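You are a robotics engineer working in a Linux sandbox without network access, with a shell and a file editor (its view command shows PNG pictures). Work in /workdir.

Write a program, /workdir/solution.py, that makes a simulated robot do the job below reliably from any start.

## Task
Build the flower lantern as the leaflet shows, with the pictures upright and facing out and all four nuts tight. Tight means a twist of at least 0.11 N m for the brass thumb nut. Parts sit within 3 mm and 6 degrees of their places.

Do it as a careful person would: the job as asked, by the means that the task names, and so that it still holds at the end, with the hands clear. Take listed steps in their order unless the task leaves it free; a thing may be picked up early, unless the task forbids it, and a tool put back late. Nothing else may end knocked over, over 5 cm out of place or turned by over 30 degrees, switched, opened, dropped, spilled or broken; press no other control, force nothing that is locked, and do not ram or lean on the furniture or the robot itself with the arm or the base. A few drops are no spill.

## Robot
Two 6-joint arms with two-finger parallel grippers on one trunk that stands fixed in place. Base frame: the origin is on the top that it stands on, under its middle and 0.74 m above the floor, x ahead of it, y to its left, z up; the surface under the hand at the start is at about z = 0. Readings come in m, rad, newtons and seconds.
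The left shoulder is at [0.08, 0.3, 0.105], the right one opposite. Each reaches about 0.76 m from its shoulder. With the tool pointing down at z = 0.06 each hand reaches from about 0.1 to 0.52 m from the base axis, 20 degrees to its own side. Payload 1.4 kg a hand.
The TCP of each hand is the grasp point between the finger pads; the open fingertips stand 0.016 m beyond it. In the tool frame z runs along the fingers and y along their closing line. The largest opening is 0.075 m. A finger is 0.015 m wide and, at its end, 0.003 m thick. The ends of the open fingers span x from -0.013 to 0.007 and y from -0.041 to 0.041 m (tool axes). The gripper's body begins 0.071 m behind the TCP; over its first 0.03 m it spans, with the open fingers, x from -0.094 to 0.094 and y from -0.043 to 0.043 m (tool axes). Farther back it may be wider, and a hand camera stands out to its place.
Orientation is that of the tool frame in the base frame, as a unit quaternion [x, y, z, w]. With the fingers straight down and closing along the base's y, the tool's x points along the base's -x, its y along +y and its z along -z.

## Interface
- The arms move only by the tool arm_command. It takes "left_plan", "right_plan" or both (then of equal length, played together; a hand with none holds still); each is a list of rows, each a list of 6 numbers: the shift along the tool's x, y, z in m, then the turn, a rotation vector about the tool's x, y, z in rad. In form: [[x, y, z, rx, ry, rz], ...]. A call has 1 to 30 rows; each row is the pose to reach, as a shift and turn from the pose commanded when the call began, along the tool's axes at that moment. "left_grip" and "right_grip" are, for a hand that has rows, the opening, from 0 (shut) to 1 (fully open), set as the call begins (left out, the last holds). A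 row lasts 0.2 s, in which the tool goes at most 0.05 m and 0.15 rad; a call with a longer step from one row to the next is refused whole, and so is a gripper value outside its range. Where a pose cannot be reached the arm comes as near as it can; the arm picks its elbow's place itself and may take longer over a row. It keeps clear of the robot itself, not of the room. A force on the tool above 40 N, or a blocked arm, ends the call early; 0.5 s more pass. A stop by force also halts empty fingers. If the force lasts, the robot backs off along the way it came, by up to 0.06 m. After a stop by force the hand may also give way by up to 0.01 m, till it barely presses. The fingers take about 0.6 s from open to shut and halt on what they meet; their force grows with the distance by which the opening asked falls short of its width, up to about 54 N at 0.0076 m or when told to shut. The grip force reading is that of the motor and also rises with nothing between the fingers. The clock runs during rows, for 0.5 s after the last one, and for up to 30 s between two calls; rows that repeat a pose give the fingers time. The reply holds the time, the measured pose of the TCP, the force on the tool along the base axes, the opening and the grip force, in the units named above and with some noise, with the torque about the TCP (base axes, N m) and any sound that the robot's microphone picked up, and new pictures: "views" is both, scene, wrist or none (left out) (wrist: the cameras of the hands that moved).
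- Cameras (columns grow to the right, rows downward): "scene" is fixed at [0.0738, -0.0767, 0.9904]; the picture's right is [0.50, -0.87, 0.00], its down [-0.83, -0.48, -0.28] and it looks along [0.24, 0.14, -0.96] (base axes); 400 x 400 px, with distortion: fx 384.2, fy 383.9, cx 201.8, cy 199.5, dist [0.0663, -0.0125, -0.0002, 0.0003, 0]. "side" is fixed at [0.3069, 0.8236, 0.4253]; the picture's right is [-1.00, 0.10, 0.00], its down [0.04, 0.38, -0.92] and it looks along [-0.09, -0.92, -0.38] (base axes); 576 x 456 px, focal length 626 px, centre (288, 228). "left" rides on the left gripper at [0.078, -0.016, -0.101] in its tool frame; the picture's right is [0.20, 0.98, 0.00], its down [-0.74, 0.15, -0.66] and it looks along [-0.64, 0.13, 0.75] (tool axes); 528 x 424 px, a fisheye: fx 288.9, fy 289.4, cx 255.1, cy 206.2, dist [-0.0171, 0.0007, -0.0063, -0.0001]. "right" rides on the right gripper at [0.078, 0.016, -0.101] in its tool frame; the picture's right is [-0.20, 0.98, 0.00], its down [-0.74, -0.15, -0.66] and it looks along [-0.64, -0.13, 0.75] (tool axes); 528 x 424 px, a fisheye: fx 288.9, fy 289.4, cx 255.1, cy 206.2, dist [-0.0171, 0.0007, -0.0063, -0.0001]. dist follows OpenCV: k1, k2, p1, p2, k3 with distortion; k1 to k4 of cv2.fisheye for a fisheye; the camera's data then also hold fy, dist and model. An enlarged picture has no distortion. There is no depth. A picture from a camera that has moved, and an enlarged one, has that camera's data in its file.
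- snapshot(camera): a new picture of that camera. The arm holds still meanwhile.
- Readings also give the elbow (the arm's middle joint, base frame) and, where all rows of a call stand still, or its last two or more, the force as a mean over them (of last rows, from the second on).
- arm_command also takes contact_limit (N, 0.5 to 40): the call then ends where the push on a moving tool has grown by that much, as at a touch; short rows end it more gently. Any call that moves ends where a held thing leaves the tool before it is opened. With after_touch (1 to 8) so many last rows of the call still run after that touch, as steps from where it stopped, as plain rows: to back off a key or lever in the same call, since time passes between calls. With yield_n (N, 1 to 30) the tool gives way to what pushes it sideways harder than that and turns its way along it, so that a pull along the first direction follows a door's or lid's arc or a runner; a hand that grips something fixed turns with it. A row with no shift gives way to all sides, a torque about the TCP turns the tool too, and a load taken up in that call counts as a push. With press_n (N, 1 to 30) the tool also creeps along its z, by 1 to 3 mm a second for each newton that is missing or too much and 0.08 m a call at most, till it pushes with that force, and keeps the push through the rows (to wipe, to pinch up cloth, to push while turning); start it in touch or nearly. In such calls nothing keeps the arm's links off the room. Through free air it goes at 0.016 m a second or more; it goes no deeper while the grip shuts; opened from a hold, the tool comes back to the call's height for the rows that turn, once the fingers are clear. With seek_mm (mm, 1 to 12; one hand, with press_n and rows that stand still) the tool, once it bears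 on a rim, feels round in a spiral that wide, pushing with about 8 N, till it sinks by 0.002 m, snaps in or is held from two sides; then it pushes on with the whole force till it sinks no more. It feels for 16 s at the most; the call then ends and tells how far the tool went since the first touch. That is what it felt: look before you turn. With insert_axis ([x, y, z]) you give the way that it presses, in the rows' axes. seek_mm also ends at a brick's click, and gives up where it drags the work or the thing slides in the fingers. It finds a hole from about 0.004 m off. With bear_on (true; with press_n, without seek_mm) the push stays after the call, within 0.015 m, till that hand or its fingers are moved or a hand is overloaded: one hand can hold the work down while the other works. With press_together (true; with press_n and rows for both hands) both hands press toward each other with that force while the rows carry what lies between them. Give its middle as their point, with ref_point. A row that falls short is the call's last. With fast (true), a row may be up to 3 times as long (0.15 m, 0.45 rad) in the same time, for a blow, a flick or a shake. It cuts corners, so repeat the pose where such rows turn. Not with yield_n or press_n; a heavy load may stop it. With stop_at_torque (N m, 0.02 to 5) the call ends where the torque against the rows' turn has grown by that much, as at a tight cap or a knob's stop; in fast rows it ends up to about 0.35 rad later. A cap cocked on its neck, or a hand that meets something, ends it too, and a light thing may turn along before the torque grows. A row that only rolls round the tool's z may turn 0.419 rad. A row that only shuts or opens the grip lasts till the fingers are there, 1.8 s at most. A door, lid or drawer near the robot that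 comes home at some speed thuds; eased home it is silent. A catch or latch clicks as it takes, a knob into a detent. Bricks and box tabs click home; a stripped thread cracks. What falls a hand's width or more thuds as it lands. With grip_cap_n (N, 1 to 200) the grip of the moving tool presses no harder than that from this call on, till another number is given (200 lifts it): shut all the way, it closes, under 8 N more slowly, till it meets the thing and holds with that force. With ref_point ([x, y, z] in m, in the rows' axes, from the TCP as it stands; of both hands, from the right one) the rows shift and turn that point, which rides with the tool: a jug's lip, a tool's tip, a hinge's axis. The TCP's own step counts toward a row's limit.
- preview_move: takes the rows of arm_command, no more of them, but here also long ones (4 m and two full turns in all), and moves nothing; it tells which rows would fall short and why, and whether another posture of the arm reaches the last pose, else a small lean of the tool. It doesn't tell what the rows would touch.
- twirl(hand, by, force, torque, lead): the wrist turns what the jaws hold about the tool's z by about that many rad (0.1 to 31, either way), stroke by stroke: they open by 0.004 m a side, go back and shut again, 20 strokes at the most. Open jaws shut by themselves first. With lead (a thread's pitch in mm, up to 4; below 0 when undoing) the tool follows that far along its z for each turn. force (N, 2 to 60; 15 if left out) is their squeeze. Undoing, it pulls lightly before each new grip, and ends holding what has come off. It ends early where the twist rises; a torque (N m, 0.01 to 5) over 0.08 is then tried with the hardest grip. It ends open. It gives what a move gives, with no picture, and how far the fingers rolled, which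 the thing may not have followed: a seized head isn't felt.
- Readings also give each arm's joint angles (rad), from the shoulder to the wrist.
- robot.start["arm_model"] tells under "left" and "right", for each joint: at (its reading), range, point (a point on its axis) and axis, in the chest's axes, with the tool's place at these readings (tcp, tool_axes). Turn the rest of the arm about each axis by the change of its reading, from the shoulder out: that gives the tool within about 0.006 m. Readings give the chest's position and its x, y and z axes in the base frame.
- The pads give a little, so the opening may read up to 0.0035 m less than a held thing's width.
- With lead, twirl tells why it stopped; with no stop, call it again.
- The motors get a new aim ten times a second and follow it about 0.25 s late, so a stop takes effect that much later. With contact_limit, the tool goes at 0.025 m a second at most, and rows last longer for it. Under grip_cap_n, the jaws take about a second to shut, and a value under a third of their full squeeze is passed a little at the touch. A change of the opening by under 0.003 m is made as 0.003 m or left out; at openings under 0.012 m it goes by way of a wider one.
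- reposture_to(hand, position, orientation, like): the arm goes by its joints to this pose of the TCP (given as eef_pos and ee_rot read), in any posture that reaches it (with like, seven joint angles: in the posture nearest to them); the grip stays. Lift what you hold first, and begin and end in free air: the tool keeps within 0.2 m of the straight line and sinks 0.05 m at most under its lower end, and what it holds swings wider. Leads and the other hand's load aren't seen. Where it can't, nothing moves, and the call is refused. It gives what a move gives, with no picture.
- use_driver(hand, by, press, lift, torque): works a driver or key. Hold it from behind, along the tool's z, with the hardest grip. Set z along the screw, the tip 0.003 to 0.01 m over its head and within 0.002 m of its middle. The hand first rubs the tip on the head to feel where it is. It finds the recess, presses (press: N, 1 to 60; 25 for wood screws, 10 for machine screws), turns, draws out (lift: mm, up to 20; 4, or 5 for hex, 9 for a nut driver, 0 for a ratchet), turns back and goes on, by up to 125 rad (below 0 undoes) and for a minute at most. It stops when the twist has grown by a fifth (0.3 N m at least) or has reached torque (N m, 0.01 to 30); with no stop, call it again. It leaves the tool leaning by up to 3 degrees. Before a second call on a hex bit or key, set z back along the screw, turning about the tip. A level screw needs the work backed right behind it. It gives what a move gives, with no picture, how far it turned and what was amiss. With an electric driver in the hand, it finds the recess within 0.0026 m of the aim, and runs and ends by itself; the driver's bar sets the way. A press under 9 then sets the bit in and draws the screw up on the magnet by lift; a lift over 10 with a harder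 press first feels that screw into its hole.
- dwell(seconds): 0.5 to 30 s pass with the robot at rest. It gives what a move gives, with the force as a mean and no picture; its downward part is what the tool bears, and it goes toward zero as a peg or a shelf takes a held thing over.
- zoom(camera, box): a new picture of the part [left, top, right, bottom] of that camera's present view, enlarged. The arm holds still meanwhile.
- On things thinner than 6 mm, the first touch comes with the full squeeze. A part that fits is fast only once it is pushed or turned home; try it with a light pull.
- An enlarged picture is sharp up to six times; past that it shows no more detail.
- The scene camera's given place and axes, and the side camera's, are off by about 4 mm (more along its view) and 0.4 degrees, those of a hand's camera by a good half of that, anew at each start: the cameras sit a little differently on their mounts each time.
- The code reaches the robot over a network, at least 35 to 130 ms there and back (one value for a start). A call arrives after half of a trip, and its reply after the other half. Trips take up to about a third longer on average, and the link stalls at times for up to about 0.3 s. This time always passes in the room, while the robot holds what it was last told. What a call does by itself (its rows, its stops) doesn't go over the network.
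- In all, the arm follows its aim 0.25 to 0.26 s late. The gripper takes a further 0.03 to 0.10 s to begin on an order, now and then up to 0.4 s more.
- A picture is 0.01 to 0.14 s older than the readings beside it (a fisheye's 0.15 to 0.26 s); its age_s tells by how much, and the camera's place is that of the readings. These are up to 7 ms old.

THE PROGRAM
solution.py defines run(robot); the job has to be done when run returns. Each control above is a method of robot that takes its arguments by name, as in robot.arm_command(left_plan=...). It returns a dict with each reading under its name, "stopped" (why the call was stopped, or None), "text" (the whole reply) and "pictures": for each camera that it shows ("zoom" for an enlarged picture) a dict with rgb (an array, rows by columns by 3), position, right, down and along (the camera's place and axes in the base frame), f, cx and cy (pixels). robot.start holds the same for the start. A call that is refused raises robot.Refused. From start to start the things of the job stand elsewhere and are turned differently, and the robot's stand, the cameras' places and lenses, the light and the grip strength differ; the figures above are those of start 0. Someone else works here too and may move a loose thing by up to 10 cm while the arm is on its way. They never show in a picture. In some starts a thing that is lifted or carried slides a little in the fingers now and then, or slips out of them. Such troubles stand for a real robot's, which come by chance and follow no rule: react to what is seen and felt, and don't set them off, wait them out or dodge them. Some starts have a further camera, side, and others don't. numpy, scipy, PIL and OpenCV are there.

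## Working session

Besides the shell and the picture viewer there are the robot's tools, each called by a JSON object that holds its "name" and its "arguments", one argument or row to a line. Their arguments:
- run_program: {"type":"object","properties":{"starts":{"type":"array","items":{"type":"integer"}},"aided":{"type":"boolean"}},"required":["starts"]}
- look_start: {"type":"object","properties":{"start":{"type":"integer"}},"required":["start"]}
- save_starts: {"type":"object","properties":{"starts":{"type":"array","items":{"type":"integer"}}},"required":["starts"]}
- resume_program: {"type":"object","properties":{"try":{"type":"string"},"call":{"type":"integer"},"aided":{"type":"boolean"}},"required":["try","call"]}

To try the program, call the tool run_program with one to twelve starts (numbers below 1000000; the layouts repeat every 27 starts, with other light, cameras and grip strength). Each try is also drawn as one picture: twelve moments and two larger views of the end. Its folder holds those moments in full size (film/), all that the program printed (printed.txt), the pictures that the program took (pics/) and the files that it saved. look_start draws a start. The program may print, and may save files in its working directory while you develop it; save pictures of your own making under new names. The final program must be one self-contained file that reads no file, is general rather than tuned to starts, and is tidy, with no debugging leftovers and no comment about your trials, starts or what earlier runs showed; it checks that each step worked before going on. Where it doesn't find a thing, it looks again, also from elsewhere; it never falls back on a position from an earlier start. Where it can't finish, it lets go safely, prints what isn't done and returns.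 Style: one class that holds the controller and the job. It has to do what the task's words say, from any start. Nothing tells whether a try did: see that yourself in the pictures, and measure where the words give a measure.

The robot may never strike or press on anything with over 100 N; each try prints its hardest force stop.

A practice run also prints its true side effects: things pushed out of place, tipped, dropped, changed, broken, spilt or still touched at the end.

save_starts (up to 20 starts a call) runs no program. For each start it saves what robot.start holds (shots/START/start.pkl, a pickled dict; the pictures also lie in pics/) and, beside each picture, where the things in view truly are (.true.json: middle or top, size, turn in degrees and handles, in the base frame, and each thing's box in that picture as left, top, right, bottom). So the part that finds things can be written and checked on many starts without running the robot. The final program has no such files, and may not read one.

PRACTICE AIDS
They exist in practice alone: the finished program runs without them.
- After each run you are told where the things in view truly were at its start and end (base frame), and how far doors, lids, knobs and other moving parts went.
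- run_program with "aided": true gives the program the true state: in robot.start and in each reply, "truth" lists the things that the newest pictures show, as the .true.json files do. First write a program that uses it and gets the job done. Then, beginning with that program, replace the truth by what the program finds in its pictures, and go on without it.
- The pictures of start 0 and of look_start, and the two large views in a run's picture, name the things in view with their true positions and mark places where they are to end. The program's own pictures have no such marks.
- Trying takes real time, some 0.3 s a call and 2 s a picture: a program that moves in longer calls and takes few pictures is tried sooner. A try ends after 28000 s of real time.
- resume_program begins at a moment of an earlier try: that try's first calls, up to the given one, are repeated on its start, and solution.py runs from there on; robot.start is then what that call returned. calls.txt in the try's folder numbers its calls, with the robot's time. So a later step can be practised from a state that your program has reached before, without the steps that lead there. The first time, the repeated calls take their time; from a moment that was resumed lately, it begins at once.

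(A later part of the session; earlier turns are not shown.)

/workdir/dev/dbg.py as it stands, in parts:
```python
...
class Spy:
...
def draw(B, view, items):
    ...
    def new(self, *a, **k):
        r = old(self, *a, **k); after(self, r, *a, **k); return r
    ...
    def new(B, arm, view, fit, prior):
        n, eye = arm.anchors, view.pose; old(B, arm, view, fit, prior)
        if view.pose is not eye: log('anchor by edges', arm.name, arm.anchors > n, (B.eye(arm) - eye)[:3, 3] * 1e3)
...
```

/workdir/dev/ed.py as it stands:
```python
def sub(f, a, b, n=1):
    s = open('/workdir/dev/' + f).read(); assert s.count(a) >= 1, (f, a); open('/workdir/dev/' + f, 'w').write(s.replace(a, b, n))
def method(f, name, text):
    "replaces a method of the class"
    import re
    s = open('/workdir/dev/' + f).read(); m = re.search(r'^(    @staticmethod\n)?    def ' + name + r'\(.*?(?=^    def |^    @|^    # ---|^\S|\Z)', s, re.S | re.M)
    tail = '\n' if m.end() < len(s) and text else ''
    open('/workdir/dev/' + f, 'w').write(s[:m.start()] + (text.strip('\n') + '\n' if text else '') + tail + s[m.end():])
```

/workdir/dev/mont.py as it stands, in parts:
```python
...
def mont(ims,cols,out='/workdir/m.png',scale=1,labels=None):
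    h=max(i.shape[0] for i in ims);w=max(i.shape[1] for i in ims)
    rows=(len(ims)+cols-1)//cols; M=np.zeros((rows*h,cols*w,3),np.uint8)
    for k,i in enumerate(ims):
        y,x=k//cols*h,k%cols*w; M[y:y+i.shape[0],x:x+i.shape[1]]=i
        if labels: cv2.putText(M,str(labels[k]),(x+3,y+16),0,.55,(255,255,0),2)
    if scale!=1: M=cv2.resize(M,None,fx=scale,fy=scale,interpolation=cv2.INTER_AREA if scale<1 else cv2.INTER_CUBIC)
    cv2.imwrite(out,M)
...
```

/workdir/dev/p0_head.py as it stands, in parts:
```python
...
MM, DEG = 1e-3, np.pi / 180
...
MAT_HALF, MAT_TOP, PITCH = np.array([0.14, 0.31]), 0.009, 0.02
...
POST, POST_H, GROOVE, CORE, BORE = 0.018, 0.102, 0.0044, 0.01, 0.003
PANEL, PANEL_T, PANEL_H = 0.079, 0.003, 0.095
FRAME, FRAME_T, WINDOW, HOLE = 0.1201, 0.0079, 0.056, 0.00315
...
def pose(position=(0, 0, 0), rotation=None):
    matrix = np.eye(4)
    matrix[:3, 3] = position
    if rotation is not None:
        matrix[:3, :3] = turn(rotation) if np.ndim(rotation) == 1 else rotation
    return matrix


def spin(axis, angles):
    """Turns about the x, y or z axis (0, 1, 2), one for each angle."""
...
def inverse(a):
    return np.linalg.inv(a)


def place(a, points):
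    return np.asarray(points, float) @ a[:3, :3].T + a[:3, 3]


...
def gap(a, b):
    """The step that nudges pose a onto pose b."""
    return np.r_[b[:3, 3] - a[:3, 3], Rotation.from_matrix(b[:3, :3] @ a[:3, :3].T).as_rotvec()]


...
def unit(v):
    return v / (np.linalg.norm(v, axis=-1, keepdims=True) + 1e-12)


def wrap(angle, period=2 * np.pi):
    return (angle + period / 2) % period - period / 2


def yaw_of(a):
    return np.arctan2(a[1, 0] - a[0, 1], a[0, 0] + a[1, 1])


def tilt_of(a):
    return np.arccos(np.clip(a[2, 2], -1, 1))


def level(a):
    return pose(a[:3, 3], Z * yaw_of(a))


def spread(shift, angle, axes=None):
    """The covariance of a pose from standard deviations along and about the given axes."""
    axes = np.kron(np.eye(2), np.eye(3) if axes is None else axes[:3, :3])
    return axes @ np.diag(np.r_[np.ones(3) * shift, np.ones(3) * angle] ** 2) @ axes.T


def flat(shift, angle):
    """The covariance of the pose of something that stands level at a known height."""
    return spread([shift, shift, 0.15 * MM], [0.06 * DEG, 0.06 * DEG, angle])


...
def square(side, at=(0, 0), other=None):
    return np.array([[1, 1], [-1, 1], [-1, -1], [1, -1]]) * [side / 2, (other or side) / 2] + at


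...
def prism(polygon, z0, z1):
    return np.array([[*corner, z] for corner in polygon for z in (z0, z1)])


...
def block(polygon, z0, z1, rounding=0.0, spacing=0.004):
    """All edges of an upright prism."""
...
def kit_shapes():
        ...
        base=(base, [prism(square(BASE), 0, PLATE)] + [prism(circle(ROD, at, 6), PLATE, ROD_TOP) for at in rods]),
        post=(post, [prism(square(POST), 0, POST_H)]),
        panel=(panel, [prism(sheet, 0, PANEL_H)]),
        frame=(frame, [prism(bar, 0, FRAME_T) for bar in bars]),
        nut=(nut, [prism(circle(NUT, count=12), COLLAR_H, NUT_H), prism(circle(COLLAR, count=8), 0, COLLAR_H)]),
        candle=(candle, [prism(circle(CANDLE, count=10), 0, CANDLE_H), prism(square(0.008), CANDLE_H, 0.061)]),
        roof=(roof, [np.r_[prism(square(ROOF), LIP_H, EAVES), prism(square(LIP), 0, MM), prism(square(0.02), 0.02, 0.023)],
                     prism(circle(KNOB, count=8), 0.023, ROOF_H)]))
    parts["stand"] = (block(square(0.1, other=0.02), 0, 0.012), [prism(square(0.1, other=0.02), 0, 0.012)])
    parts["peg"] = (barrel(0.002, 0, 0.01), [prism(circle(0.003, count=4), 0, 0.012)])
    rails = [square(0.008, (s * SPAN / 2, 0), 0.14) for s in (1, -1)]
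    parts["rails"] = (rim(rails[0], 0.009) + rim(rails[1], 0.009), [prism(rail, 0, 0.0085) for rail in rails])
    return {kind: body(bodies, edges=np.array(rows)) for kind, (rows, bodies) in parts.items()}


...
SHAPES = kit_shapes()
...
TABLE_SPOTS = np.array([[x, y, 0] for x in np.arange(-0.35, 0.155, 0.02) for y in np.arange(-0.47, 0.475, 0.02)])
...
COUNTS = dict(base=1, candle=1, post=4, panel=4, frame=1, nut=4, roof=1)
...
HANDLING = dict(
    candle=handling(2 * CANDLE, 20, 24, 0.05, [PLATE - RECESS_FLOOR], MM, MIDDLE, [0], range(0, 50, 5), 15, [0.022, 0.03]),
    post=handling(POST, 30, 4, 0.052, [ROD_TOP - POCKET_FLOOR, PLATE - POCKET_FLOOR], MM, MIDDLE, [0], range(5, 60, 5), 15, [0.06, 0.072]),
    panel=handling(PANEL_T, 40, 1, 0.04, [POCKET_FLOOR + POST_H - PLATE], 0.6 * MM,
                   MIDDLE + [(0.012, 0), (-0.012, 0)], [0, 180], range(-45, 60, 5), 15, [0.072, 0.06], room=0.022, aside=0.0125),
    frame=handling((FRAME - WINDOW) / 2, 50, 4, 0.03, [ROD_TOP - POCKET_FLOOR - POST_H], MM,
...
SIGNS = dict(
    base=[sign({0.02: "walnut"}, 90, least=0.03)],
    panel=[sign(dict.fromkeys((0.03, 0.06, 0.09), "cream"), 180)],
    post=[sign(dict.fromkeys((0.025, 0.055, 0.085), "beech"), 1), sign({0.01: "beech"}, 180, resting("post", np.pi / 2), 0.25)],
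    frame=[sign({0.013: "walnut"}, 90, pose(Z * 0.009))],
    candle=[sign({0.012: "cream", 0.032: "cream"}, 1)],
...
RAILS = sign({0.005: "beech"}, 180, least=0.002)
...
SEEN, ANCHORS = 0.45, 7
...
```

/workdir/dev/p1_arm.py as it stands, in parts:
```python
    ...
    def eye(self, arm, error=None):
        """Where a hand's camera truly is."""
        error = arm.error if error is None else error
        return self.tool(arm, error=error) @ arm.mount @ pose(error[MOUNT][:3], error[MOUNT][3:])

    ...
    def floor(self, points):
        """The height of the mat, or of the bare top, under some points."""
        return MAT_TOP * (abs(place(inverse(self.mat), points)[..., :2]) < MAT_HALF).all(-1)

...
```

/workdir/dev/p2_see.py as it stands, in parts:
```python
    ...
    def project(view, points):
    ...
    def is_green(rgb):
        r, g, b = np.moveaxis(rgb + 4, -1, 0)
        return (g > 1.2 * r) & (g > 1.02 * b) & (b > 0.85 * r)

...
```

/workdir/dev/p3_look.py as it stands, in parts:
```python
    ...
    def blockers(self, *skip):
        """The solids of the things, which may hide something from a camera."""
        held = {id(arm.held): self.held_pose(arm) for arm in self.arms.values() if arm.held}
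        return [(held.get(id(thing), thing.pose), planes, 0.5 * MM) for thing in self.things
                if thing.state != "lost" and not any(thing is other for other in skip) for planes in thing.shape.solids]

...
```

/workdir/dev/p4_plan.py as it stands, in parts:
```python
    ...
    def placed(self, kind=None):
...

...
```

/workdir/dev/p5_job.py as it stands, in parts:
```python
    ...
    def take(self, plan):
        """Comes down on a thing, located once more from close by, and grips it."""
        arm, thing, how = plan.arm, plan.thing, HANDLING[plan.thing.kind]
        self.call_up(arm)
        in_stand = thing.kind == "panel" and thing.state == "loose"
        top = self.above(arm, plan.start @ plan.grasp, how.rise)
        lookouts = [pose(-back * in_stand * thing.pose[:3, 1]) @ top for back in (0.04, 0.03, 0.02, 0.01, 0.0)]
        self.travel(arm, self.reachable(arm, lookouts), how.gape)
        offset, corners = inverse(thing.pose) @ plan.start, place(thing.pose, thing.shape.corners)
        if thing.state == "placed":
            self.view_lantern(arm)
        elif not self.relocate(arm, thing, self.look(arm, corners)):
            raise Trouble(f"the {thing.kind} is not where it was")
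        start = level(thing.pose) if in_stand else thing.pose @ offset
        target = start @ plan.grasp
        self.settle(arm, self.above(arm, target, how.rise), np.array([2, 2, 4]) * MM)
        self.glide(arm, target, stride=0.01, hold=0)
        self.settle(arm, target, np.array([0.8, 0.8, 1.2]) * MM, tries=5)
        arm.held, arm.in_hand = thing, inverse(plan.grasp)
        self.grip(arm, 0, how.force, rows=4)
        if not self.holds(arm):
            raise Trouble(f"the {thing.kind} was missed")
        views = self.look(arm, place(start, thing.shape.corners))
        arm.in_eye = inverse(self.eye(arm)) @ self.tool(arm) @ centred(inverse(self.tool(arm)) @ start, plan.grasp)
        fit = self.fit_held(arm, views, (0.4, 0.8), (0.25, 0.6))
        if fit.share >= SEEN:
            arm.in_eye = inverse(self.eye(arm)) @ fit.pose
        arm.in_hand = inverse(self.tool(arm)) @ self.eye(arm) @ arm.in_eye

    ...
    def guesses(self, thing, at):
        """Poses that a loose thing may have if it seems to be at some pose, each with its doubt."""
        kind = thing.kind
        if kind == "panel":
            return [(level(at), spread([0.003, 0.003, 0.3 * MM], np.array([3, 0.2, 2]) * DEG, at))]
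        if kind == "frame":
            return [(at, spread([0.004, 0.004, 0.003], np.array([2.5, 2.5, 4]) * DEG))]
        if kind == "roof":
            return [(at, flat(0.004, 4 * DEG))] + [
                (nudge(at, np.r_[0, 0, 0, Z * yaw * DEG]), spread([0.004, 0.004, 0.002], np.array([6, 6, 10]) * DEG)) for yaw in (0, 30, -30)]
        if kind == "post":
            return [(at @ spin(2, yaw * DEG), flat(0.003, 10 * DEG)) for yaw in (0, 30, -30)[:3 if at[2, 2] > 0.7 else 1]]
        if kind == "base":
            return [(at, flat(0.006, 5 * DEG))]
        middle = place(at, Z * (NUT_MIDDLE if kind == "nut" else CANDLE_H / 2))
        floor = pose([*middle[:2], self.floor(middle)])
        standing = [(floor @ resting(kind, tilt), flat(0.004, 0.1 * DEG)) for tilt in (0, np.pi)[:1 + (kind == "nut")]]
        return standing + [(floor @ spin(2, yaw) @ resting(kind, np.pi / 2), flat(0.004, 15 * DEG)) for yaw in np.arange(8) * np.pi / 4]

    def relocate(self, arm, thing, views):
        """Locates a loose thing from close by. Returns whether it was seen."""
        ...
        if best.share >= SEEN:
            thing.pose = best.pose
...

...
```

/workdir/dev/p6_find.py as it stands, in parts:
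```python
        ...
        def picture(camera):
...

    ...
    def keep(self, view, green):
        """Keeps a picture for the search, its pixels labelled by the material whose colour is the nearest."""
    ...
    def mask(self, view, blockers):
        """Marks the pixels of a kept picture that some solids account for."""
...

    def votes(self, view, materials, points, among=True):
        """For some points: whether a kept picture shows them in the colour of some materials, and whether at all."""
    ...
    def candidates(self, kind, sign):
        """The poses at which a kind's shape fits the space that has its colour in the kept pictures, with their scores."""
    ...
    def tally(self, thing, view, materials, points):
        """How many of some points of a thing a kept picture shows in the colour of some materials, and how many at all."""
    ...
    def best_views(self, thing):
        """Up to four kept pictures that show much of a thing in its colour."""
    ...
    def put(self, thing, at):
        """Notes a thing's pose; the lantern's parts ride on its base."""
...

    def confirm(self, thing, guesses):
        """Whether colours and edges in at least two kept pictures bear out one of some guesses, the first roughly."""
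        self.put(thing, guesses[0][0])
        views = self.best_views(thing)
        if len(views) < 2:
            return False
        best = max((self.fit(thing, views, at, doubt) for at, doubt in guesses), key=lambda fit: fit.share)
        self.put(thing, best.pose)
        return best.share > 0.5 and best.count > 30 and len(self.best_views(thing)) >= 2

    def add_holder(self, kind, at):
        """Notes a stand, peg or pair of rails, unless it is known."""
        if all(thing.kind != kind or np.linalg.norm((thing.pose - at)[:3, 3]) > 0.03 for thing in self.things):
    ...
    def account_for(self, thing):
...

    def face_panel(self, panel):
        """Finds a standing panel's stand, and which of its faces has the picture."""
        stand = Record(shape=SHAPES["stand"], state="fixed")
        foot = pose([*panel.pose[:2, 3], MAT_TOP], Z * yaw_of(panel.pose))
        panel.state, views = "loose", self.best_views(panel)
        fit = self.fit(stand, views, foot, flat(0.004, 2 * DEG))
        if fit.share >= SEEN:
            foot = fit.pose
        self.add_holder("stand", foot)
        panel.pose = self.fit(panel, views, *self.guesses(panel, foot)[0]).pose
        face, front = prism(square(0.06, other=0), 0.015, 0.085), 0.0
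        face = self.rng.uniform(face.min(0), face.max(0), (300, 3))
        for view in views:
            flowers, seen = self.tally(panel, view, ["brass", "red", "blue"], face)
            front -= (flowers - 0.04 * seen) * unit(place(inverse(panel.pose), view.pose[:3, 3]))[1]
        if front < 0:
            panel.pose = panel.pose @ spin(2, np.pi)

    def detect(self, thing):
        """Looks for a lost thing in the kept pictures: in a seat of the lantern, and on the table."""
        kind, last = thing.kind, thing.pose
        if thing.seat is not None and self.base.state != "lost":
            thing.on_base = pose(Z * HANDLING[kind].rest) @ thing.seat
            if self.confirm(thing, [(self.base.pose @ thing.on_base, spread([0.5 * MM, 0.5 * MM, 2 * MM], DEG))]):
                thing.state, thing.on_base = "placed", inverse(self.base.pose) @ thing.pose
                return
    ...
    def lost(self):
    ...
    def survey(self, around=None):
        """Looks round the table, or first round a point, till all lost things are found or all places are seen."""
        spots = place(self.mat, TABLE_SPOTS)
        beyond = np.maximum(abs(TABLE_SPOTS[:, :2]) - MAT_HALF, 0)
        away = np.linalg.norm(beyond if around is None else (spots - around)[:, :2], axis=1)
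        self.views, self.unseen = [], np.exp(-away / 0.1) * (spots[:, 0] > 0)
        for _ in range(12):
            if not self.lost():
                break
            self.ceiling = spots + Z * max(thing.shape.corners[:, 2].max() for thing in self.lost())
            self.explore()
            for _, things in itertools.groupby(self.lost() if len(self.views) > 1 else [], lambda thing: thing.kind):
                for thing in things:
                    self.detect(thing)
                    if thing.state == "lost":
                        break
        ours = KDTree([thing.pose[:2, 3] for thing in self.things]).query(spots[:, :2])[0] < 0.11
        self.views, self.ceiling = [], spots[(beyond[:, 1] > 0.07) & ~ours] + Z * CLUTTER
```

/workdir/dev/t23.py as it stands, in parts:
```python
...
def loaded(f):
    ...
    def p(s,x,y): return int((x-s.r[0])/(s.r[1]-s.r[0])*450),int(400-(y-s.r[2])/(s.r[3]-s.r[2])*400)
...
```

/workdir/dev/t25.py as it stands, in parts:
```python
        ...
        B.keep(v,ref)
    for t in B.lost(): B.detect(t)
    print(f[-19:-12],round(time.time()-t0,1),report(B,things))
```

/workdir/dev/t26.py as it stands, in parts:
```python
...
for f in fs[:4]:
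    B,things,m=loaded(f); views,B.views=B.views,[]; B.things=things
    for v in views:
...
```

```bash
cd /workdir/dev; cat > t27.py <<'E'
from t25 import *
for s in (70,76):
    f=glob.glob(f'/workdir/runs/026_start{s}/state*.pkl')[0]
    B,things,m=loaded(f); views,B.views=B.views,[]
    B.things=[Record(kind=kind, shape=SHAPES[kind], pose=np.eye(4), state="lost", seat=None, twist=0.0) for kind, count in COUNTS.items() for _ in range(count)]; B.base=B.things[0]
    for v in views:
        g=v.rgb[B.is_green(v.rgb)]; ref=np.median(g,0) if len(g)>5000 else ref
        B.keep(v,ref)
    fit=B.fit
    def f2(th,vs,at,d):
        r=fit(th,vs,at,d)
        if th.kind=='panel': print('   fit',place(inverse(B.mat),at[:3,3])*1e3,len(vs),round(r.share,2),r.count,gap(at,r.pose)[:3]*1e3)
        return r
    B.fit=f2
    for t in B.lost()[:5]:
        print(t.kind,[(round(sc,2),(place(inverse(B.mat),at[:3,3])[:2]*1e3).round()) for sc,at in B.candidates('panel',SIGNS['panel'][0])]); B.detect(t)
E
python3 t27.py
```

```text
base [(np.float32(0.34), array([-98., 222.])), (np.float32(0.35), array([-34., 230.])), (np.float32(0.19), array([ -2., 206.])), (np.float32(0.31), array([ 30., 222.])), (np.float32(0.2), array([ 82., 186.])), (np.float32(0.28), array([ 94., 222.]))]
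panel [(np.float32(0.34), array([-98., 222.])), (np.float32(0.35), array([-34., 230.])), (np.float32(0.19), array([ -2., 206.])), (np.float32(0.31), array([ 30., 222.])), (np.float32(0.2), array([ 82., 186.])), (np.float32(0.28), array([ 94., 222.]))]
   fit [-34. 230.   0.] 4 0.52 649 [ 4.4  -4.71 -0.19]Traceback (most recent call last):
  File "/workdir/dev/t27.py", line 16, in <module>
    print(t.kind,[(round(sc,2),(place(inverse(B.mat),at[:3,3])[:2]*1e3).round()) for sc,at in B.candidates('panel',SIGNS['panel'][0])]); B.detect(t)
                                                                                                                                         ~~~~~~~~^^^
  File "sol", line 1684, in detect
  File "sol", line 1653, in face_panel
  File "/workdir/dev/t27.py", line 12, in f2
    if th.kind=='panel': print('   fit',place(inverse(B.mat),at[:3,3])*1e3,len(vs),round(r.share,2),r.count,gap(at,r.pose)[:3]*1e3)
       ^^^^^^^
AttributeError: 'types.SimpleNamespace' object has no attribute 'kind'
```

```bash
cd /workdir/dev; sed -i 's/B.things=things$/B.things=things; B.base=next(t for t in things if t.kind=="base")/' t26.py; python3 t26.py; sed -i "s/if th.kind=='panel'/if getattr(th,'kind',0)=='panel'/; s/print(t.kind,\[(round(sc,2).*\]); B.detect/print(t.kind); B.detect/" t27.py; python3 t27.py
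```

```text
(0.092, 0.022, 0.014) 0.78817811917438
(0.086, 0.022, 0.014) 0.7813504464732322
(0.089, 0.022, 0.014) 0.7756339250128956
(0.092, 0.022, 0.012) 0.7494115752580385
(0.089, 0.022, 0.012) 0.7212817603340733
(0.092, 0.018, 0.014) 0.7202290796033275
(0.089, 0.018, 0.014) 0.7108002479124824
(0.092, 0.02, 0.014) 0.7077696733446175
base
panel
   fit [-34. 230.   0.] 4 0.52 649 [ 4.4  -4.71 -0.19]
   fit [-29.68 225.21   0.  ] 4 0.82 539 [-1.9   0.11  0.1 ]
panel
   fit [-98. 222.   0.] 4 0.76 667 [1.86 3.15 0.04]
   fit [-96.38 230.21   0.19] 4 0.85 499 [ 0.56 -4.91 -0.12]
panel
   fit [ 26. 218.   0.] 4 0.46 528 [10.17  6.78  0.  ]
   fit [ 94. 226.   0.] 4 0.6 503 [-1.67 -1.37  0.53]
   fit [ 92.3  224.66   0.  ] 4 0.71 339 [3.1  0.15 0.4 ]
panel
   fit [ 26. 230.   0.] 4 0.2 565 [ 1.29  1.28 -0.01]
base
panel
   fit [-34. 222.   0.] 4 0.73 559 [1.93 3.21 0.05]
   fit [-32.07 225.21   0.  ] 4 0.76 485 [ 0.27 -0.08 -0.  ]
panel
   fit [ 30. 222.   0.] 4 0.54 525 [4.57 3.21 0.01]
   fit [ 34.57 225.21   0.  ] 4 0.66 412 [-2.65 -0.01  0.16]
panel
   fit [-94. 226.   0.] 4 0.73 608 [-1.87 -0.88 -0.04]
   fit [-95.87 225.12   0.  ] 4 0.94 483 [-0.16 -0.07 -0.04]
panel
   fit [ 94. 222.   0.] 4 0.49 577 [7.1  1.44 0.22]
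```

```bash
cd /workdir/dev; python3 - <<'E'
from ed import *
sub('p0_head.py','''    parts["stand"] = (block(square(0.1, other=0.02), 0, 0.012), [prism(square(0.1, other=0.02), 0, 0.012)])
''','''    stand = square(0.09, other=0.022)
    parts["stand"] = (block(stand, 0, STAND_H), [prism(stand, 0, STAND_H)])
''')
sub('p0_head.py','PANEL, PANEL_T, PANEL_H = 0.079, 0.003, 0.095','PANEL, PANEL_T, PANEL_H, STAND_H = 0.079, 0.003, 0.095, 0.014')
sub('p5_job.py','''            return [(level(at), spread([0.003, 0.003, 0.3 * MM], np.array([3, 0.2, 2]) * DEG, at))]''',
'''            return [(level(at) @ spin(0, lean * DEG), spread([0.004, 0.004, 0.3 * MM], np.array([1, 0.2, 3]) * DEG, at)) for lean in (3, -3)]''')
method('p6_find.py','confirm','''    def confirm(self, thing, guesses):
        """Whether colours and edges in at least two kept pictures bear out one of some guesses, which lie close together."""
        self.put(thing, guesses[0][0])
        views = self.best_views(thing)
        if len(views) < 2:
            return False
        best = max((self.fit(thing, views, at, doubt) for at, doubt in guesses), key=lambda fit: fit.share)
        self.put(thing, best.pose)
        twins = [other for other in self.things if other.kind == thing.kind and other.state != "lost"]
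        return (best.share > SEEN and best.count > 30 and len(self.best_views(thing)) >= 2
                and all(np.linalg.norm((other.pose - best.pose)[:3, 3]) > 0.015 for other in twins))
''')
method('p6_find.py','face_panel','''    def face_panel(self, panel):
        """Finds a standing panel's stand, and which of its faces has the picture."""
        views, foot = self.best_views(panel), pose([*panel.pose[:2, 3], MAT_TOP], Z * yaw_of(panel.pose))
        fit = self.fit(Record(shape=SHAPES["stand"]), views, foot, flat(0.003, 2 * DEG))
        self.add_holder("stand", fit.pose if fit.share >= SEEN else foot)
        face, front = self.rng.uniform([-0.03, 0, 0.02], [0.03, 0, 0.085], (300, 3)), 0.0
        for view in views:
            flowers, seen = self.tally(panel, view, ["brass", "red", "blue"], face)
            front -= (flowers - 0.04 * seen) * unit(place(inverse(panel.pose), view.pose[:3, 3]))[1]
        if front < 0:
            panel.pose = panel.pose @ spin(2, np.pi)

    def adopt(self, thing):
        """Notes a thing that has been found on the table, with what it stands in or lies on."""
        thing.state, thing.seat, standing = "loose", None, tilt_of(thing.pose) < 30 * DEG
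        self.account_for(thing)
        if thing.kind == "panel" and standing:
            self.face_panel(thing)
        if thing.kind == "post" and standing:
            self.add_holder("peg", level(thing.pose))
        if thing.kind == "frame" and all(other.kind != "rails" for other in self.things):
            rails = [at for at in self.candidates("rails", [RAILS]) if np.linalg.norm((at - thing.pose)[:2, 3]) < 0.12]
            if rails:
                self.add_holder("rails", rails[0])
''')
method('p6_find.py','candidates','''    def candidates(self, kind, signs):
        """The poses at which a kind's shape fits the space that has its colour in the kept pictures, the best first."""
        step, low, high, found = 0.004, TABLE_SPOTS.min(0), TABLE_SPOTS.max(0), []
        cells = place(self.mat, np.moveaxis(np.mgrid[low[0]:high[0]:step, low[1]:high[1]:step, :1], 0, -1)[:, :, 0])
        cells[..., 2] = self.floor(cells)
        offsets = np.moveaxis(np.mgrid[-24:25, -24:25, :1], 0, -1).reshape(-1, 3) * step
        for sign in signs:
            rests = spin(2, np.arange(0, sign.period, 6) * DEG) @ sign.rest
            scores = np.zeros((len(rests), *cells.shape[:2]))
            for height, material in sign.layers.items():
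                hits, seen = sum(self.votes(view, [material], cells + Z * height, view.open) for view in self.views)
                share = (hits - 0.3 * seen) / (seen + 1) / len(sign.layers)
                for rest, score in zip(rests, scores):
                    local = np.c_[place(inverse(rest), offsets + Z * height), np.ones(len(offsets))].T
                    outside = np.min([(planes @ local).max(0) for planes in SHAPES[kind].solids], axis=0).reshape(49, 49)
                    inner, ring = outside < step / 2, (outside > step) & (outside < 3.5 * step)
                    score += cv2.filter2D(share, -1, inner / inner.sum(), borderType=cv2.BORDER_CONSTANT)
                    score -= 0.7 * cv2.filter2D(np.maximum(share, 0), -1, ring / ring.sum(), borderType=cv2.BORDER_CONSTANT)
            best = scores.max(0)
            found += [(best[i, j], pose(cells[i, j], Z * yaw_of(self.mat)) @ rests[scores[:, i, j].argmax()])
                      for i, j in np.argwhere((best == ndimage.maximum_filter(best, 9)) & (best > sign.least))]
        return [at for _, at in sorted(found, key=lambda entry: -entry[0])]
''')
method('p6_find.py','detect','''    def detect(self, kind):
        """Looks for the lost things of a kind in the kept pictures: where they were being put, and on the table."""
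        for thing in self.lost(kind):
            if thing.seat is not None and self.base.state != "lost":
                seated = self.base.pose @ pose(Z * HANDLING[kind].rest) @ thing.seat
                if self.confirm(thing, [(seated, spread([0.5 * MM, 0.5 * MM, 2 * MM], DEG))]):
                    thing.state, thing.on_base = "placed", inverse(self.base.pose) @ thing.pose
        places = self.candidates(kind, SIGNS[kind])[:len(self.lost(kind)) + 4] if self.lost(kind) else []
        if kind == "base" and self.placed():
            last = yaw_of(self.base.pose)
            places = [pose(at[:3, 3], Z * (last + wrap(yaw_of(at) - last, np.pi / 2))) for at in [self.base.pose] + places]
        for at in places:
            for thing in self.lost(kind)[:1]:
                before = thing.pose
                if self.confirm(thing, self.guesses(thing, at)):
                    self.adopt(thing)
                else:
                    self.put(thing, before)
''')
method('p6_find.py','lost','''    def lost(self, kind=None):
        return [thing for thing in self.things if thing.state == "lost" and kind in (None, thing.kind)]
''')
sub('p6_find.py','''            for _, things in itertools.groupby(self.lost() if len(self.views) > 1 else [], lambda thing: thing.kind):
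                for thing in things:
                    self.detect(thing)
                    if thing.state == "lost":
                        break
''','''            for kind in SIGNS:
                if self.lost(kind) and len(self.views) > 1:
                    self.detect(kind)
''')
sub('t25.py','for t in B.lost(): B.detect(t)','for k in SIGNS: B.detect(k)')
E
python3 t25.py 7 0 7;python3 t25.py 7 0 30
```

```text
start55 10.1 bas0.5/-0 can0.7 pos0.1/0 pos0.1/0 pos0.1/0 pos0.2/0 pan0.4/-0t3(3) pan1.2/0t3(3) pan6.6/-0t1(3) pan0.4/-0t3(3) fra0.1/-0 nut0.4 nut0.9 nut1.7 LOST nut roo3.5/-0 sta0.8/0 sta0.8/0 sta0.7/0 sta0.6/-0 rai6.3/0
start59 10.4 bas0.1/-0 can0.1 pos0.1/0 pos0.3/0 pos0.1/0 pos0.1/0 pan2.3/0t4(3) pan0.4/0t3(3) pan0.6/0t3(3) LOST panel fra0.2/-0 nut0.1 nut0.0 nut0.3 nut0.7 roo0.2/0 sta0.6/0 sta0.4/0 sta0.7/0 rai2.8/0
start63 10.4 bas0.7/-0 can0.6 pos0.2/-1 pos0.2/0 pos0.2/0 pos0.2/0 pan0.8/-0t3(3) pan0.5/0t3(3) pan0.9/0t3(3) pan0.4/-0t3(3) fra0.1/-0 nut0.7 nut0.9 nut0.6 nut2.2 roo6.5/-2t2(0) sta1.0/0 sta0.9/-0 sta1.0/-0 sta0.8/-0 rai8.5/0
start67 9.8 bas0.1/0 can0.3 pos0.1/0 pos0.1/-1 pos0.1/0 pos0.3/0 pan3.7/-0t0(3) pan4.0/-0t0(3) pan0.3/-0t3(3) pan0.7/-0t3(3) fra0.1/-0 nut0.1 nut0.1 nut0.8 nut0.6 roo2.3/-1t8(0) sta3.7/-0 sta7.7/0 sta0.3/-0 sta0.7/-0 rai2.8/0
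start70 10.0 bas0.8/-0 can0.7 pos0.2/-1 pos0.1/-1 pos0.4/-1 pos0.1/-0 pan1.2/-2t3(3) pan6.6/-2t1(3) pan0.3/-0t3(3) pan1.1/-0t3(3) fra0.5/-0 nut0.8 nut0.8 nut0.8 nut0.7 roo1.9/-1t8(0) sta1.0/-0 sta0.6/-0 sta0.6/-0 sta1.3/-0 rai2.8/0
start76 9.1 bas0.1/-0 can0.5 pos0.1/-0 pos0.3/1 pos0.2/0 pos0.1/-0 pan5.8/-0t1(3) pan4.7/0t0(3) pan0.5/0t3(3) pan3.3/-2t5(3) fra0.3/-0 nut0.2 nut0.8 nut1.4 LOST nut roo7.1/6t4(0) sta0.7/0 sta0.7/0 sta0.7/-0 sta0.9/-0 rai6.3/0
start79 10.5 bas0.0/-1 can0.1 pos0.2/1 pos0.1/-1 pos0.1/0 pos0.5/2 pan1.1/-0t3(3) pan3.3/0t5(3) pan2.1/-1t4(3) pan0.4/-0t3(3) fra0.2/-0 nut0.1 nut0.9 nut0.2 LOST nut roo2.7/-1t9(0) sta0.9/0 sta0.8/0 sta1.1/-0 sta0.8/0 rai2.8/0
start55 16.0 bas0.5/-0 can0.6 pos0.1/-0 pos0.1/-0 pos0.1/0 pos0.1/0 pan6.3/-0t1(3) pan5.2/-0t1(3) pan4.6/-1t0(3) pan0.3/-0t3(3) fra0.2/-0 nut0.1 nut0.0 nut0.2 nut0.4 roo0.4/-0t2(0) sta6.3/-0 sta0.7/-0 sta0.7/-0 sta0.6/-0 rai6.3/0
start59 16.5 bas0.1/-0 can0.1 pos0.1/0 pos0.1/0 pos0.0/-0 pos0.1/0 pan5.7/-0t1(3) pan0.6/0t3(3) pan2.8/-1t1(3) pan0.7/0t3(3) fra0.1/-0 nut0.1 nut0.1 nut0.2 nut0.6 roo0.0/0 sta0.9/0 sta0.6/0 sta2.8/-1 sta0.6/0 rai2.8/0
start63 16.2 bas0.7/-0 can0.2 pos0.1/-0 pos0.1/0 pos0.1/-0 pos0.1/0 pan5.7/-0t1(3) pan5.0/0t0(3) pan0.8/0t3(3) pan0.6/-0t3(3) fra0.1/-0 nut0.2 nut0.4 nut0.0 nut0.1 roo2.6/1t9(0) sta1.0/0 sta0.9/-0 sta0.9/0 sta0.7/0 rai6.3/0
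start67 11.5 bas0.1/0 can0.0 pos0.1/0 pos0.1/0 pos0.3/1 pos0.1/-1 pan4.8/0t0(3) pan0.5/-0t3(3) pan0.5/-0t3(3) pan0.4/0t3(3) fra0.1/-0 nut0.1 nut0.1 nut0.2 nut0.6 roo1.4/-0t4(0) sta4.8/0 sta0.8/0 sta0.6/0 sta0.6/0 rai2.8/0
start70 11.6 bas0.8/-0 can0.7 pos0.2/-0 pos0.2/-0 pos0.4/-0 pos0.1/0 pan1.0/-2t4(3) pan0.2/-0t3(3) pan1.0/-0t3(3) pan6.5/-1t1(3) fra0.5/-0 nut0.8 nut0.7 nut0.8 nut0.7 roo0.6/-1t9(0) sta1.0/-2 sta0.5/-0 sta1.3/-0 sta0.6/-0 rai2.8/0
start76 16.9 bas0.0/-0 can0.6 pos0.1/0 pos0.3/1 pos0.2/0 pos0.1/0 pan0.7/0t3(3) pan0.5/0t3(3) pan4.1/-5t1(3) pan6.5/-5t2(3) fra0.2/-0 nut0.0 nut0.1 nut0.1 nut0.8t90(90) roo0.1/-0 sta0.8/-0 sta0.7/0 sta0.6/-0 sta0.7/-0 rai6.3/6
start79 17.1 bas0.0/-0 can0.1 pos0.2/0 pos0.1/-0 pos0.1/1 pos0.1/0 pan3.9/-0t0(3) pan0.8/0t3(3) pan2.0/0t4(3) pan1.4/-0t2(3) fra0.1/-0 nut0.1 nut0.1 nut0.2 nut0.1 roo2.2/-1t8(0) sta0.8/-0 sta0.8/0 sta1.0/-0 sta0.8/0 rai2.8/0
```

```bash
cd /workdir/dev; python3 - <<'E'
from ed import *
sub('p5_job.py','''            return [(level(at) @ spin(0, lean * DEG), spread([0.004, 0.004, 0.3 * MM], np.array([1, 0.2, 3]) * DEG, at)) for lean in (3, -3)]''',
'''            foot, doubt = (thing.stand.pose, [0.002, 0.5 * MM, 0.3 * MM]) if thing.stand else (at, [0.004, 0.004, 0.3 * MM])
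            foot = pose(foot[:3, 3], Z * (yaw_of(at) + wrap(yaw_of(foot) - yaw_of(at), np.pi)))
            return [(foot @ spin(0, lean * DEG), spread(doubt, np.array([1.5, 0.2, 2]) * DEG, foot)) for lean in (3, -3)]''')
method('p5_job.py','relocate','''    def relocate(self, thing, views, blur=0.0):
        """Locates a loose thing anew; a panel by way of its stand, which hides its foot. Returns whether it was seen."""
        if thing.stand:
            fit = self.fit(thing.stand, views, thing.stand.pose, flat(0.005, 2 * DEG) + blur)
            thing.stand.pose = fit.pose if fit.share >= SEEN else thing.stand.pose
        best = max((self.fit(thing, views, at, doubt + blur) for at, doubt in self.guesses(thing, thing.pose)), key=lambda fit: fit.share)
        if best.share >= SEEN:
            thing.pose = best.pose
        return best.share >= SEEN
''')
sub('p0_head.py','state="lost", seat=None, twist=0.0)','state="lost", seat=None, stand=None, twist=0.0)')
sub('t25.py','seat=None, twist','seat=None, stand=None, twist')
method('p6_find.py','face_panel','''    def face_panel(self, panel):
        """Finds a standing panel's stand, and which of its faces has the picture."""
        views = self.best_views(panel)
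        panel.stand = self.holder("stand", pose([*panel.pose[:2, 3], MAT_TOP], Z * yaw_of(panel.pose)))
        self.relocate(panel, views)
        face, front = self.rng.uniform([-0.03, 0, 0.02], [0.03, 0, 0.085], (300, 3)), 0.0
        for view in views:
            flowers, seen = self.tally(panel, view, ["brass", "red", "blue"], face)
            front -= (flowers - 0.04 * seen) * unit(place(inverse(panel.pose), view.pose[:3, 3]))[1]
        if front < 0:
            panel.pose = panel.pose @ spin(2, np.pi)
''')
method('p6_find.py','add_holder','''    def holder(self, kind, at):
        """The stand, peg or pair of rails at some pose; it is noted if it is new."""
        for thing in self.things:
            if thing.kind == kind and np.linalg.norm((thing.pose - at)[:3, 3]) < 0.03:
                return thing
        self.things.append(Record(kind=kind, shape=SHAPES[kind], pose=at, state="fixed"))
        return self.things[-1]
''')
method('p6_find.py','account_for','')
method('p6_find.py','adopt','''    def adopt(self, thing):
        """Notes a thing that has been found on the table, with what it stands in or lies on."""
        thing.state, thing.seat, standing = "loose", None, tilt_of(thing.pose) < 30 * DEG
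        if thing.kind == "panel" and standing:
            self.face_panel(thing)
        if thing.kind == "post" and standing:
            self.holder("peg", level(thing.pose))
        for view, known in itertools.product(self.views, filter(None, [thing, thing.stand])):
            self.mask(view, [(known.pose, planes, 0.5 * MM) for planes in known.shape.solids])
        if thing.kind == "frame" and all(other.kind != "rails" for other in self.things):
            rails = [at for at in self.candidates("rails", [RAILS]) if np.linalg.norm((at - thing.pose)[:2, 3]) < 0.12]
            if rails:
                self.holder("rails", rails[0])
''')
E
python3 t25.py 7 0 7 | cut -c1-9,60-;python3 t25.py 7 0 30 | cut -c1-9,60-
```

```text
start55 1s0.2/0 pan0.3/0t3(3) pan0.4/0t3(3) pan0.5/-0t3(3) pan0.5/-0t3(3) fra0.1/-0 nut0.4 nut0.8 nut1.3 LOST nut roo4.9/-0 sta0.8/0 sta0.8/0 sta0.7/0 sta0.6/-0 rai6.3/0
start59 1s0.1/-0 pan0.6/0t3(3) pan1.5/-0t2(3) pan0.6/0t3(3) LOST panel fra0.2/-0 nut0.1 nut0.0 nut0.3 nut0.7 roo0.1/-0 sta0.6/0 sta2.0/-0 sta0.7/0 rai2.8/0
start63 1os0.2/0 pan0.9/0t3(3) pan0.7/0t3(3) pan0.5/0t3(3) pan0.6/-0t3(3) fra0.2/-0 nut0.8 nut0.7 nut0.6 nut1.4 roo6.5/-3t3(0) sta1.0/0 sta0.9/-0 sta1.0/-0 sta0.8/-0 rai8.5/0
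start67 1s0.3/0 pan0.3/0t3(3) pan7.0/-0t2(3) pan0.3/-0t3(3) pan0.5/-0t3(3) fra0.1/-0 nut0.1 nut0.1 nut0.8 nut0.6 roo2.3/-1t8(0) sta0.4/-0 sta7.7/0 sta0.1/-0 sta0.7/-0 rai2.8/0
start70 1 pos0.1/-0 pan0.6/-0t3(3) pan0.8/-1t3(3) pan0.7/-0t3(3) pan0.9/-0t3(3) fra0.5/-0 nut0.8 nut0.8 nut0.7 nut0.7 roo2.6/-2t8(0) sta1.0/-0 sta0.6/-0 sta0.6/-0 sta1.3/-0 rai2.8/0
start76 1os0.1/0 pan0.6/-0t3(3) pan0.4/0t3(3) pan0.5/0t3(3) pan0.6/0t3(3) fra0.5/-0 nut0.2 nut0.8 nut1.5 LOST nut roo5.7/7t5(0) sta0.7/0 sta0.7/0 sta0.7/-0 sta0.8/-0 rai6.3/0
start79 1os0.5/2 pan0.3/-0t3(3) pan0.8/0t3(3) pan0.1/0t3(3) LOST panel fra0.2/-0 nut0.1 nut1.1t180(0) nut0.2 LOST nut roo2.5/-1t8(0) sta1.0/-0 sta0.8/0 sta0.8/0 rai2.8/0
start55 1pos0.1/0 pan5.4/-1t1(3) pan0.4/0t3(3) pan0.6/0t3(3) pan0.5/-0t3(3) fra0.2/-0 nut0.1 nut0.1 nut0.3 nut0.4 roo0.2/-0t2(0) sta6.1/-0 sta0.7/-0 sta0.8/0 sta0.6/-0 rai6.3/0
start59 2os0.1/0 pan0.4/0t3(3) pan0.3/-0t3(3) pan0.7/0t3(3) pan0.6/0t3(3) fra0.1/-0 nut0.1 nut0.1 nut0.2 nut0.6 roo0.0/0 sta0.9/0 sta0.3/-0 sta1.0/-0 sta0.6/0 rai2.8/0
start63 2pos0.1/0 pan0.6/0t3(3) pan0.7/0t3(3) pan0.6/0t3(3) pan0.7/-0t3(3) fra0.1/-0 nut0.1 nut0.3 nut0.0 nut0.1 roo2.8/1t9(0) sta1.1/0 sta0.9/-0 sta0.9/0 sta0.7/0 rai6.3/0
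start67 10.1/-1 pan4.0/0t0(3) pan0.5/-0t3(3) pan0.4/-0t3(3) pan0.5/0t3(3) fra0.1/-0 nut0.1 nut0.1 nut0.2 nut0.6 roo1.4/-1t5(0) sta4.3/0 sta0.8/0 sta0.6/0 sta0.6/0 rai2.8/0
start70 1 pos0.1/0 pan4.1/-1t1(3) pan0.7/-0t3(3) pan1.0/-0t3(3) pan0.8/-1t3(3) fra0.5/-0 nut0.8 nut0.7 nut0.7 nut0.7 roo1.7/-2t8(0) sta5.1/-6 sta0.5/-0 sta1.3/-0 sta0.6/-0 rai2.8/0
start76 2s0.2/0 pan0.3/0t3(3) pan0.5/0t3(3) pan2.9/-1t5(3) LOST panel fra0.2/-0 nut0.0 nut0.1 nut0.1 nut0.8t90(90) roo0.2/-0 sta0.7/0 sta0.7/0 sta3.3/-2 rai6.3/6
start79 2os0.1/0 pan0.1/0t3(3) pan0.5/0t3(3) pan0.6/0t3(3) pan0.2/-0t3(3) fra0.1/-0 nut0.1 nut0.1 nut0.2 nut0.1 roo2.2/-1t7(0) sta0.8/-0 sta0.8/0 sta1.0/-0 sta0.8/0 rai2.8/0
```

```bash
cd /workdir/dev; cat > t28.py <<'E'
from t25 import *
ims=[]
for s,n in ((55,30),(67,7),(76,30)):
    f=glob.glob(f'/workdir/runs/026_start{s}/state*.pkl')[0]
    B,things,m=loaded(f); views,B.views=B.views[:n],[]
    B.things=[Record(kind=kind, shape=SHAPES[kind], pose=np.eye(4), state="lost", seat=None, stand=None, twist=0.0) for kind, count in COUNTS.items() for _ in range(count)]; B.base=B.things[0]
    for v in views:
        g=v.rgb[B.is_green(v.rgb)]; ref=np.median(g,0) if len(g)>5000 else ref
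        B.keep(v,ref)
    fit=B.fit
    def f2(th,vs,at,d):
        r=fit(th,vs,at,d)
        if th.kind in('panel','stand'):
            e=place(inverse(B.mat),r.pose[:3,3])*1e3
            print(s,th.kind,(place(inverse(B.mat),at[:3,3])[:2]*1e3).round(1),'>',e[:2].round(1),len(vs),round(r.share,2),r.count,round(tilt_of(r.pose)/DEG,1))
            if th.kind=='stand' and abs(wrap(e[0]-32,64))>3:
                for v in vs:
                    im=draw(B,v,[(th.shape.edges,r.pose,B.blockers(th)+v.hand)],2); p=((v.size-B.project(v,r.pose[:3,3]))*2).astype(int).clip(170,886)
                    ims.append(im[p[1]-170:p[1]+170,p[0]-170:p[0]+170])
        return r
    B.fit=f2
    B.detect('base'); B.detect('panel')
mont(ims,4)
E
python3 t28.py
```

```text
55 panel [ 30. 230.] > [ 31.1 225.6] 4 0.71 611 3.5
55 panel [ 30. 230.] > [ 38.6 224.7] 4 0.73 448 1.0
55 stand [ 38.6 224.7] > [ 40.4 225.4] 4 0.39 289 0.0
55 panel [ 38.6 224.7] > [ 37.9 224.5] 4 0.74 536 0.6
55 panel [ 38.6 224.7] > [ 38.4 224.6] 4 0.72 518 0.9
55 panel [-30. 226.] > [-32.  225.1] 4 0.67 756 3.1
55 panel [-30. 226.] > [-26.9 224.7] 4 0.72 587 0.4
55 stand [-26.9 224.7] > [-32.  225.5] 4 0.73 308 0.0
55 panel [-32.  225.5] > [-32.  225.1] 4 0.88 568 3.1
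55 panel [-32.  225.5] > [-31.9 225.2] 4 0.9 493 3.0
55 panel [ 94. 222.] > [ 95.9 225. ] 4 0.57 583 3.1
55 panel [ 94. 222.] > [ 98.7 226.2] 4 0.54 576 1.4
55 stand [ 95.9 225. ] > [ 95.9 225.5] 4 0.87 221 0.0
55 panel [ 95.9 225.5] > [ 96.  225.2] 4 0.72 526 3.0
55 panel [ 95.9 225.5] > [ 96.1 225.1] 4 0.7 460 2.9
55 panel [-94. 222.] > [-95.8 224.8] 4 0.72 643 3.0
55 panel [-94. 222.] > [-91.7 225.1] 4 0.67 552 0.5
55 stand [-95.8 224.8] > [-96.  225.1] 4 0.8 220 0.0
55 panel [-96.  225.1] > [-96.  224.9] 4 0.87 534 3.1
55 panel [-96.  225.1] > [-95.9 224.9] 4 0.86 490 3.1
67 panel [-34. 222.] > [-31.9 225. ] 3 0.7 344 2.9
67 panel [-34. 222.] > [-30.2 225.3] 3 0.69 365 1.9
67 stand [-31.9 225. ] > [-32.1 224.8] 3 0.43 221 0.0
67 panel [-31.9 225. ] > [-31.8 225.1] 3 0.8 354 2.9
67 panel [-31.9 225. ] > [-31.6 225.1] 3 0.79 307 2.7
67 panel [ 30. 218.] > [ 31.4 224.9] 4 0.79 455 3.4
67 panel [ 30. 218.] > [ 35.5 225.2] 4 0.79 405 0.7
67 stand [ 35.5 225.2] > [ 40.3 225.3] 4 0.5 125 0.0
67 panel [ 40.3 225.3] > [ 39.5 225.5] 4 0.74 472 1.7
67 panel [ 40.3 225.3] > [ 39.9 225.4] 4 0.7 474 2.0
67 panel [ 94. 222.] > [ 96.4 225. ] 4 0.77 409 2.6
67 panel [ 94. 222.] > [ 99.9 225. ] 4 0.69 402 0.2
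67 stand [ 96.4 225. ] > [ 95.7 224.4] 4 0.42 153 0.0
67 panel [ 96.4 225. ] > [ 96.5 225.3] 4 0.81 406 2.6
67 panel [ 96.4 225. ] > [ 96.6 225.2] 4 0.68 362 2.1
67 panel [-102.  222.] > [-96.2 225. ] 2 0.88 220 3.1
67 panel [-102.  222.] > [-96.1 225. ] 2 0.88 230 3.1
67 stand [-96.1 225. ] > [-96.  224.6] 3 0.84 160 0.0
67 panel [-96.  224.6] > [-96.  225.1] 3 0.96 298 3.0
67 panel [-96.  224.6] > [-95.9 225.2] 3 0.96 253 3.0
76 panel [-34. 222.] > [-32.1 225.2] 4 0.72 546 3.1
76 panel [-34. 222.] > [-29.2 225.4] 4 0.72 492 1.2
76 stand [-29.2 225.4] > [-32.2 225.3] 4 0.6 272 0.0
76 panel [-32.2 225.3] > [-32.  225.3] 4 0.82 511 3.0
76 panel [-32.2 225.3] > [-31.7 225.3] 4 0.82 427 2.8
76 panel [-94. 222.] > [-93.8 225.2] 4 0.69 588 1.7
76 panel [-94. 222.] > [-92.2 225.4] 4 0.73 531 0.7
76 stand [-92.2 225.4] > [-96.1 224.7] 4 0.69 215 0.0
76 panel [-96.1 224.7] > [-96.  225.2] 4 0.91 517 3.1
76 panel [-96.1 224.7] > [-95.9 225.3] 4 0.91 453 3.0
76 panel [ 30. 222.] > [ 32.3 225. ] 4 0.42 478 3.2
76 panel [ 30. 222.] > [ 34.6 224.3] 4 0.43 475 1.2
76 panel [ 94. 222.] > [ 93.3 225.6] 4 0.46 616 5.1
76 panel [ 94. 222.] > [101.7 223.4] 4 0.41 516 0.6
76 stand [ 93.3 225.6] > [ 94.4 225.5] 4 0.34 220 0.0
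76 panel [ 93.3 225.6] > [ 93.7 225.5] 4 0.55 434 4.9
76 panel [ 93.3 225.6] > [ 93.8 225.5] 4 0.54 371 3.3
76 panel [ 62. 194.] > [ 67.  189.8] 4 0.28 390 2.9
76 panel [ 62. 194.] > [ 73.7 192.7] 4 0.29 354 0.5
```

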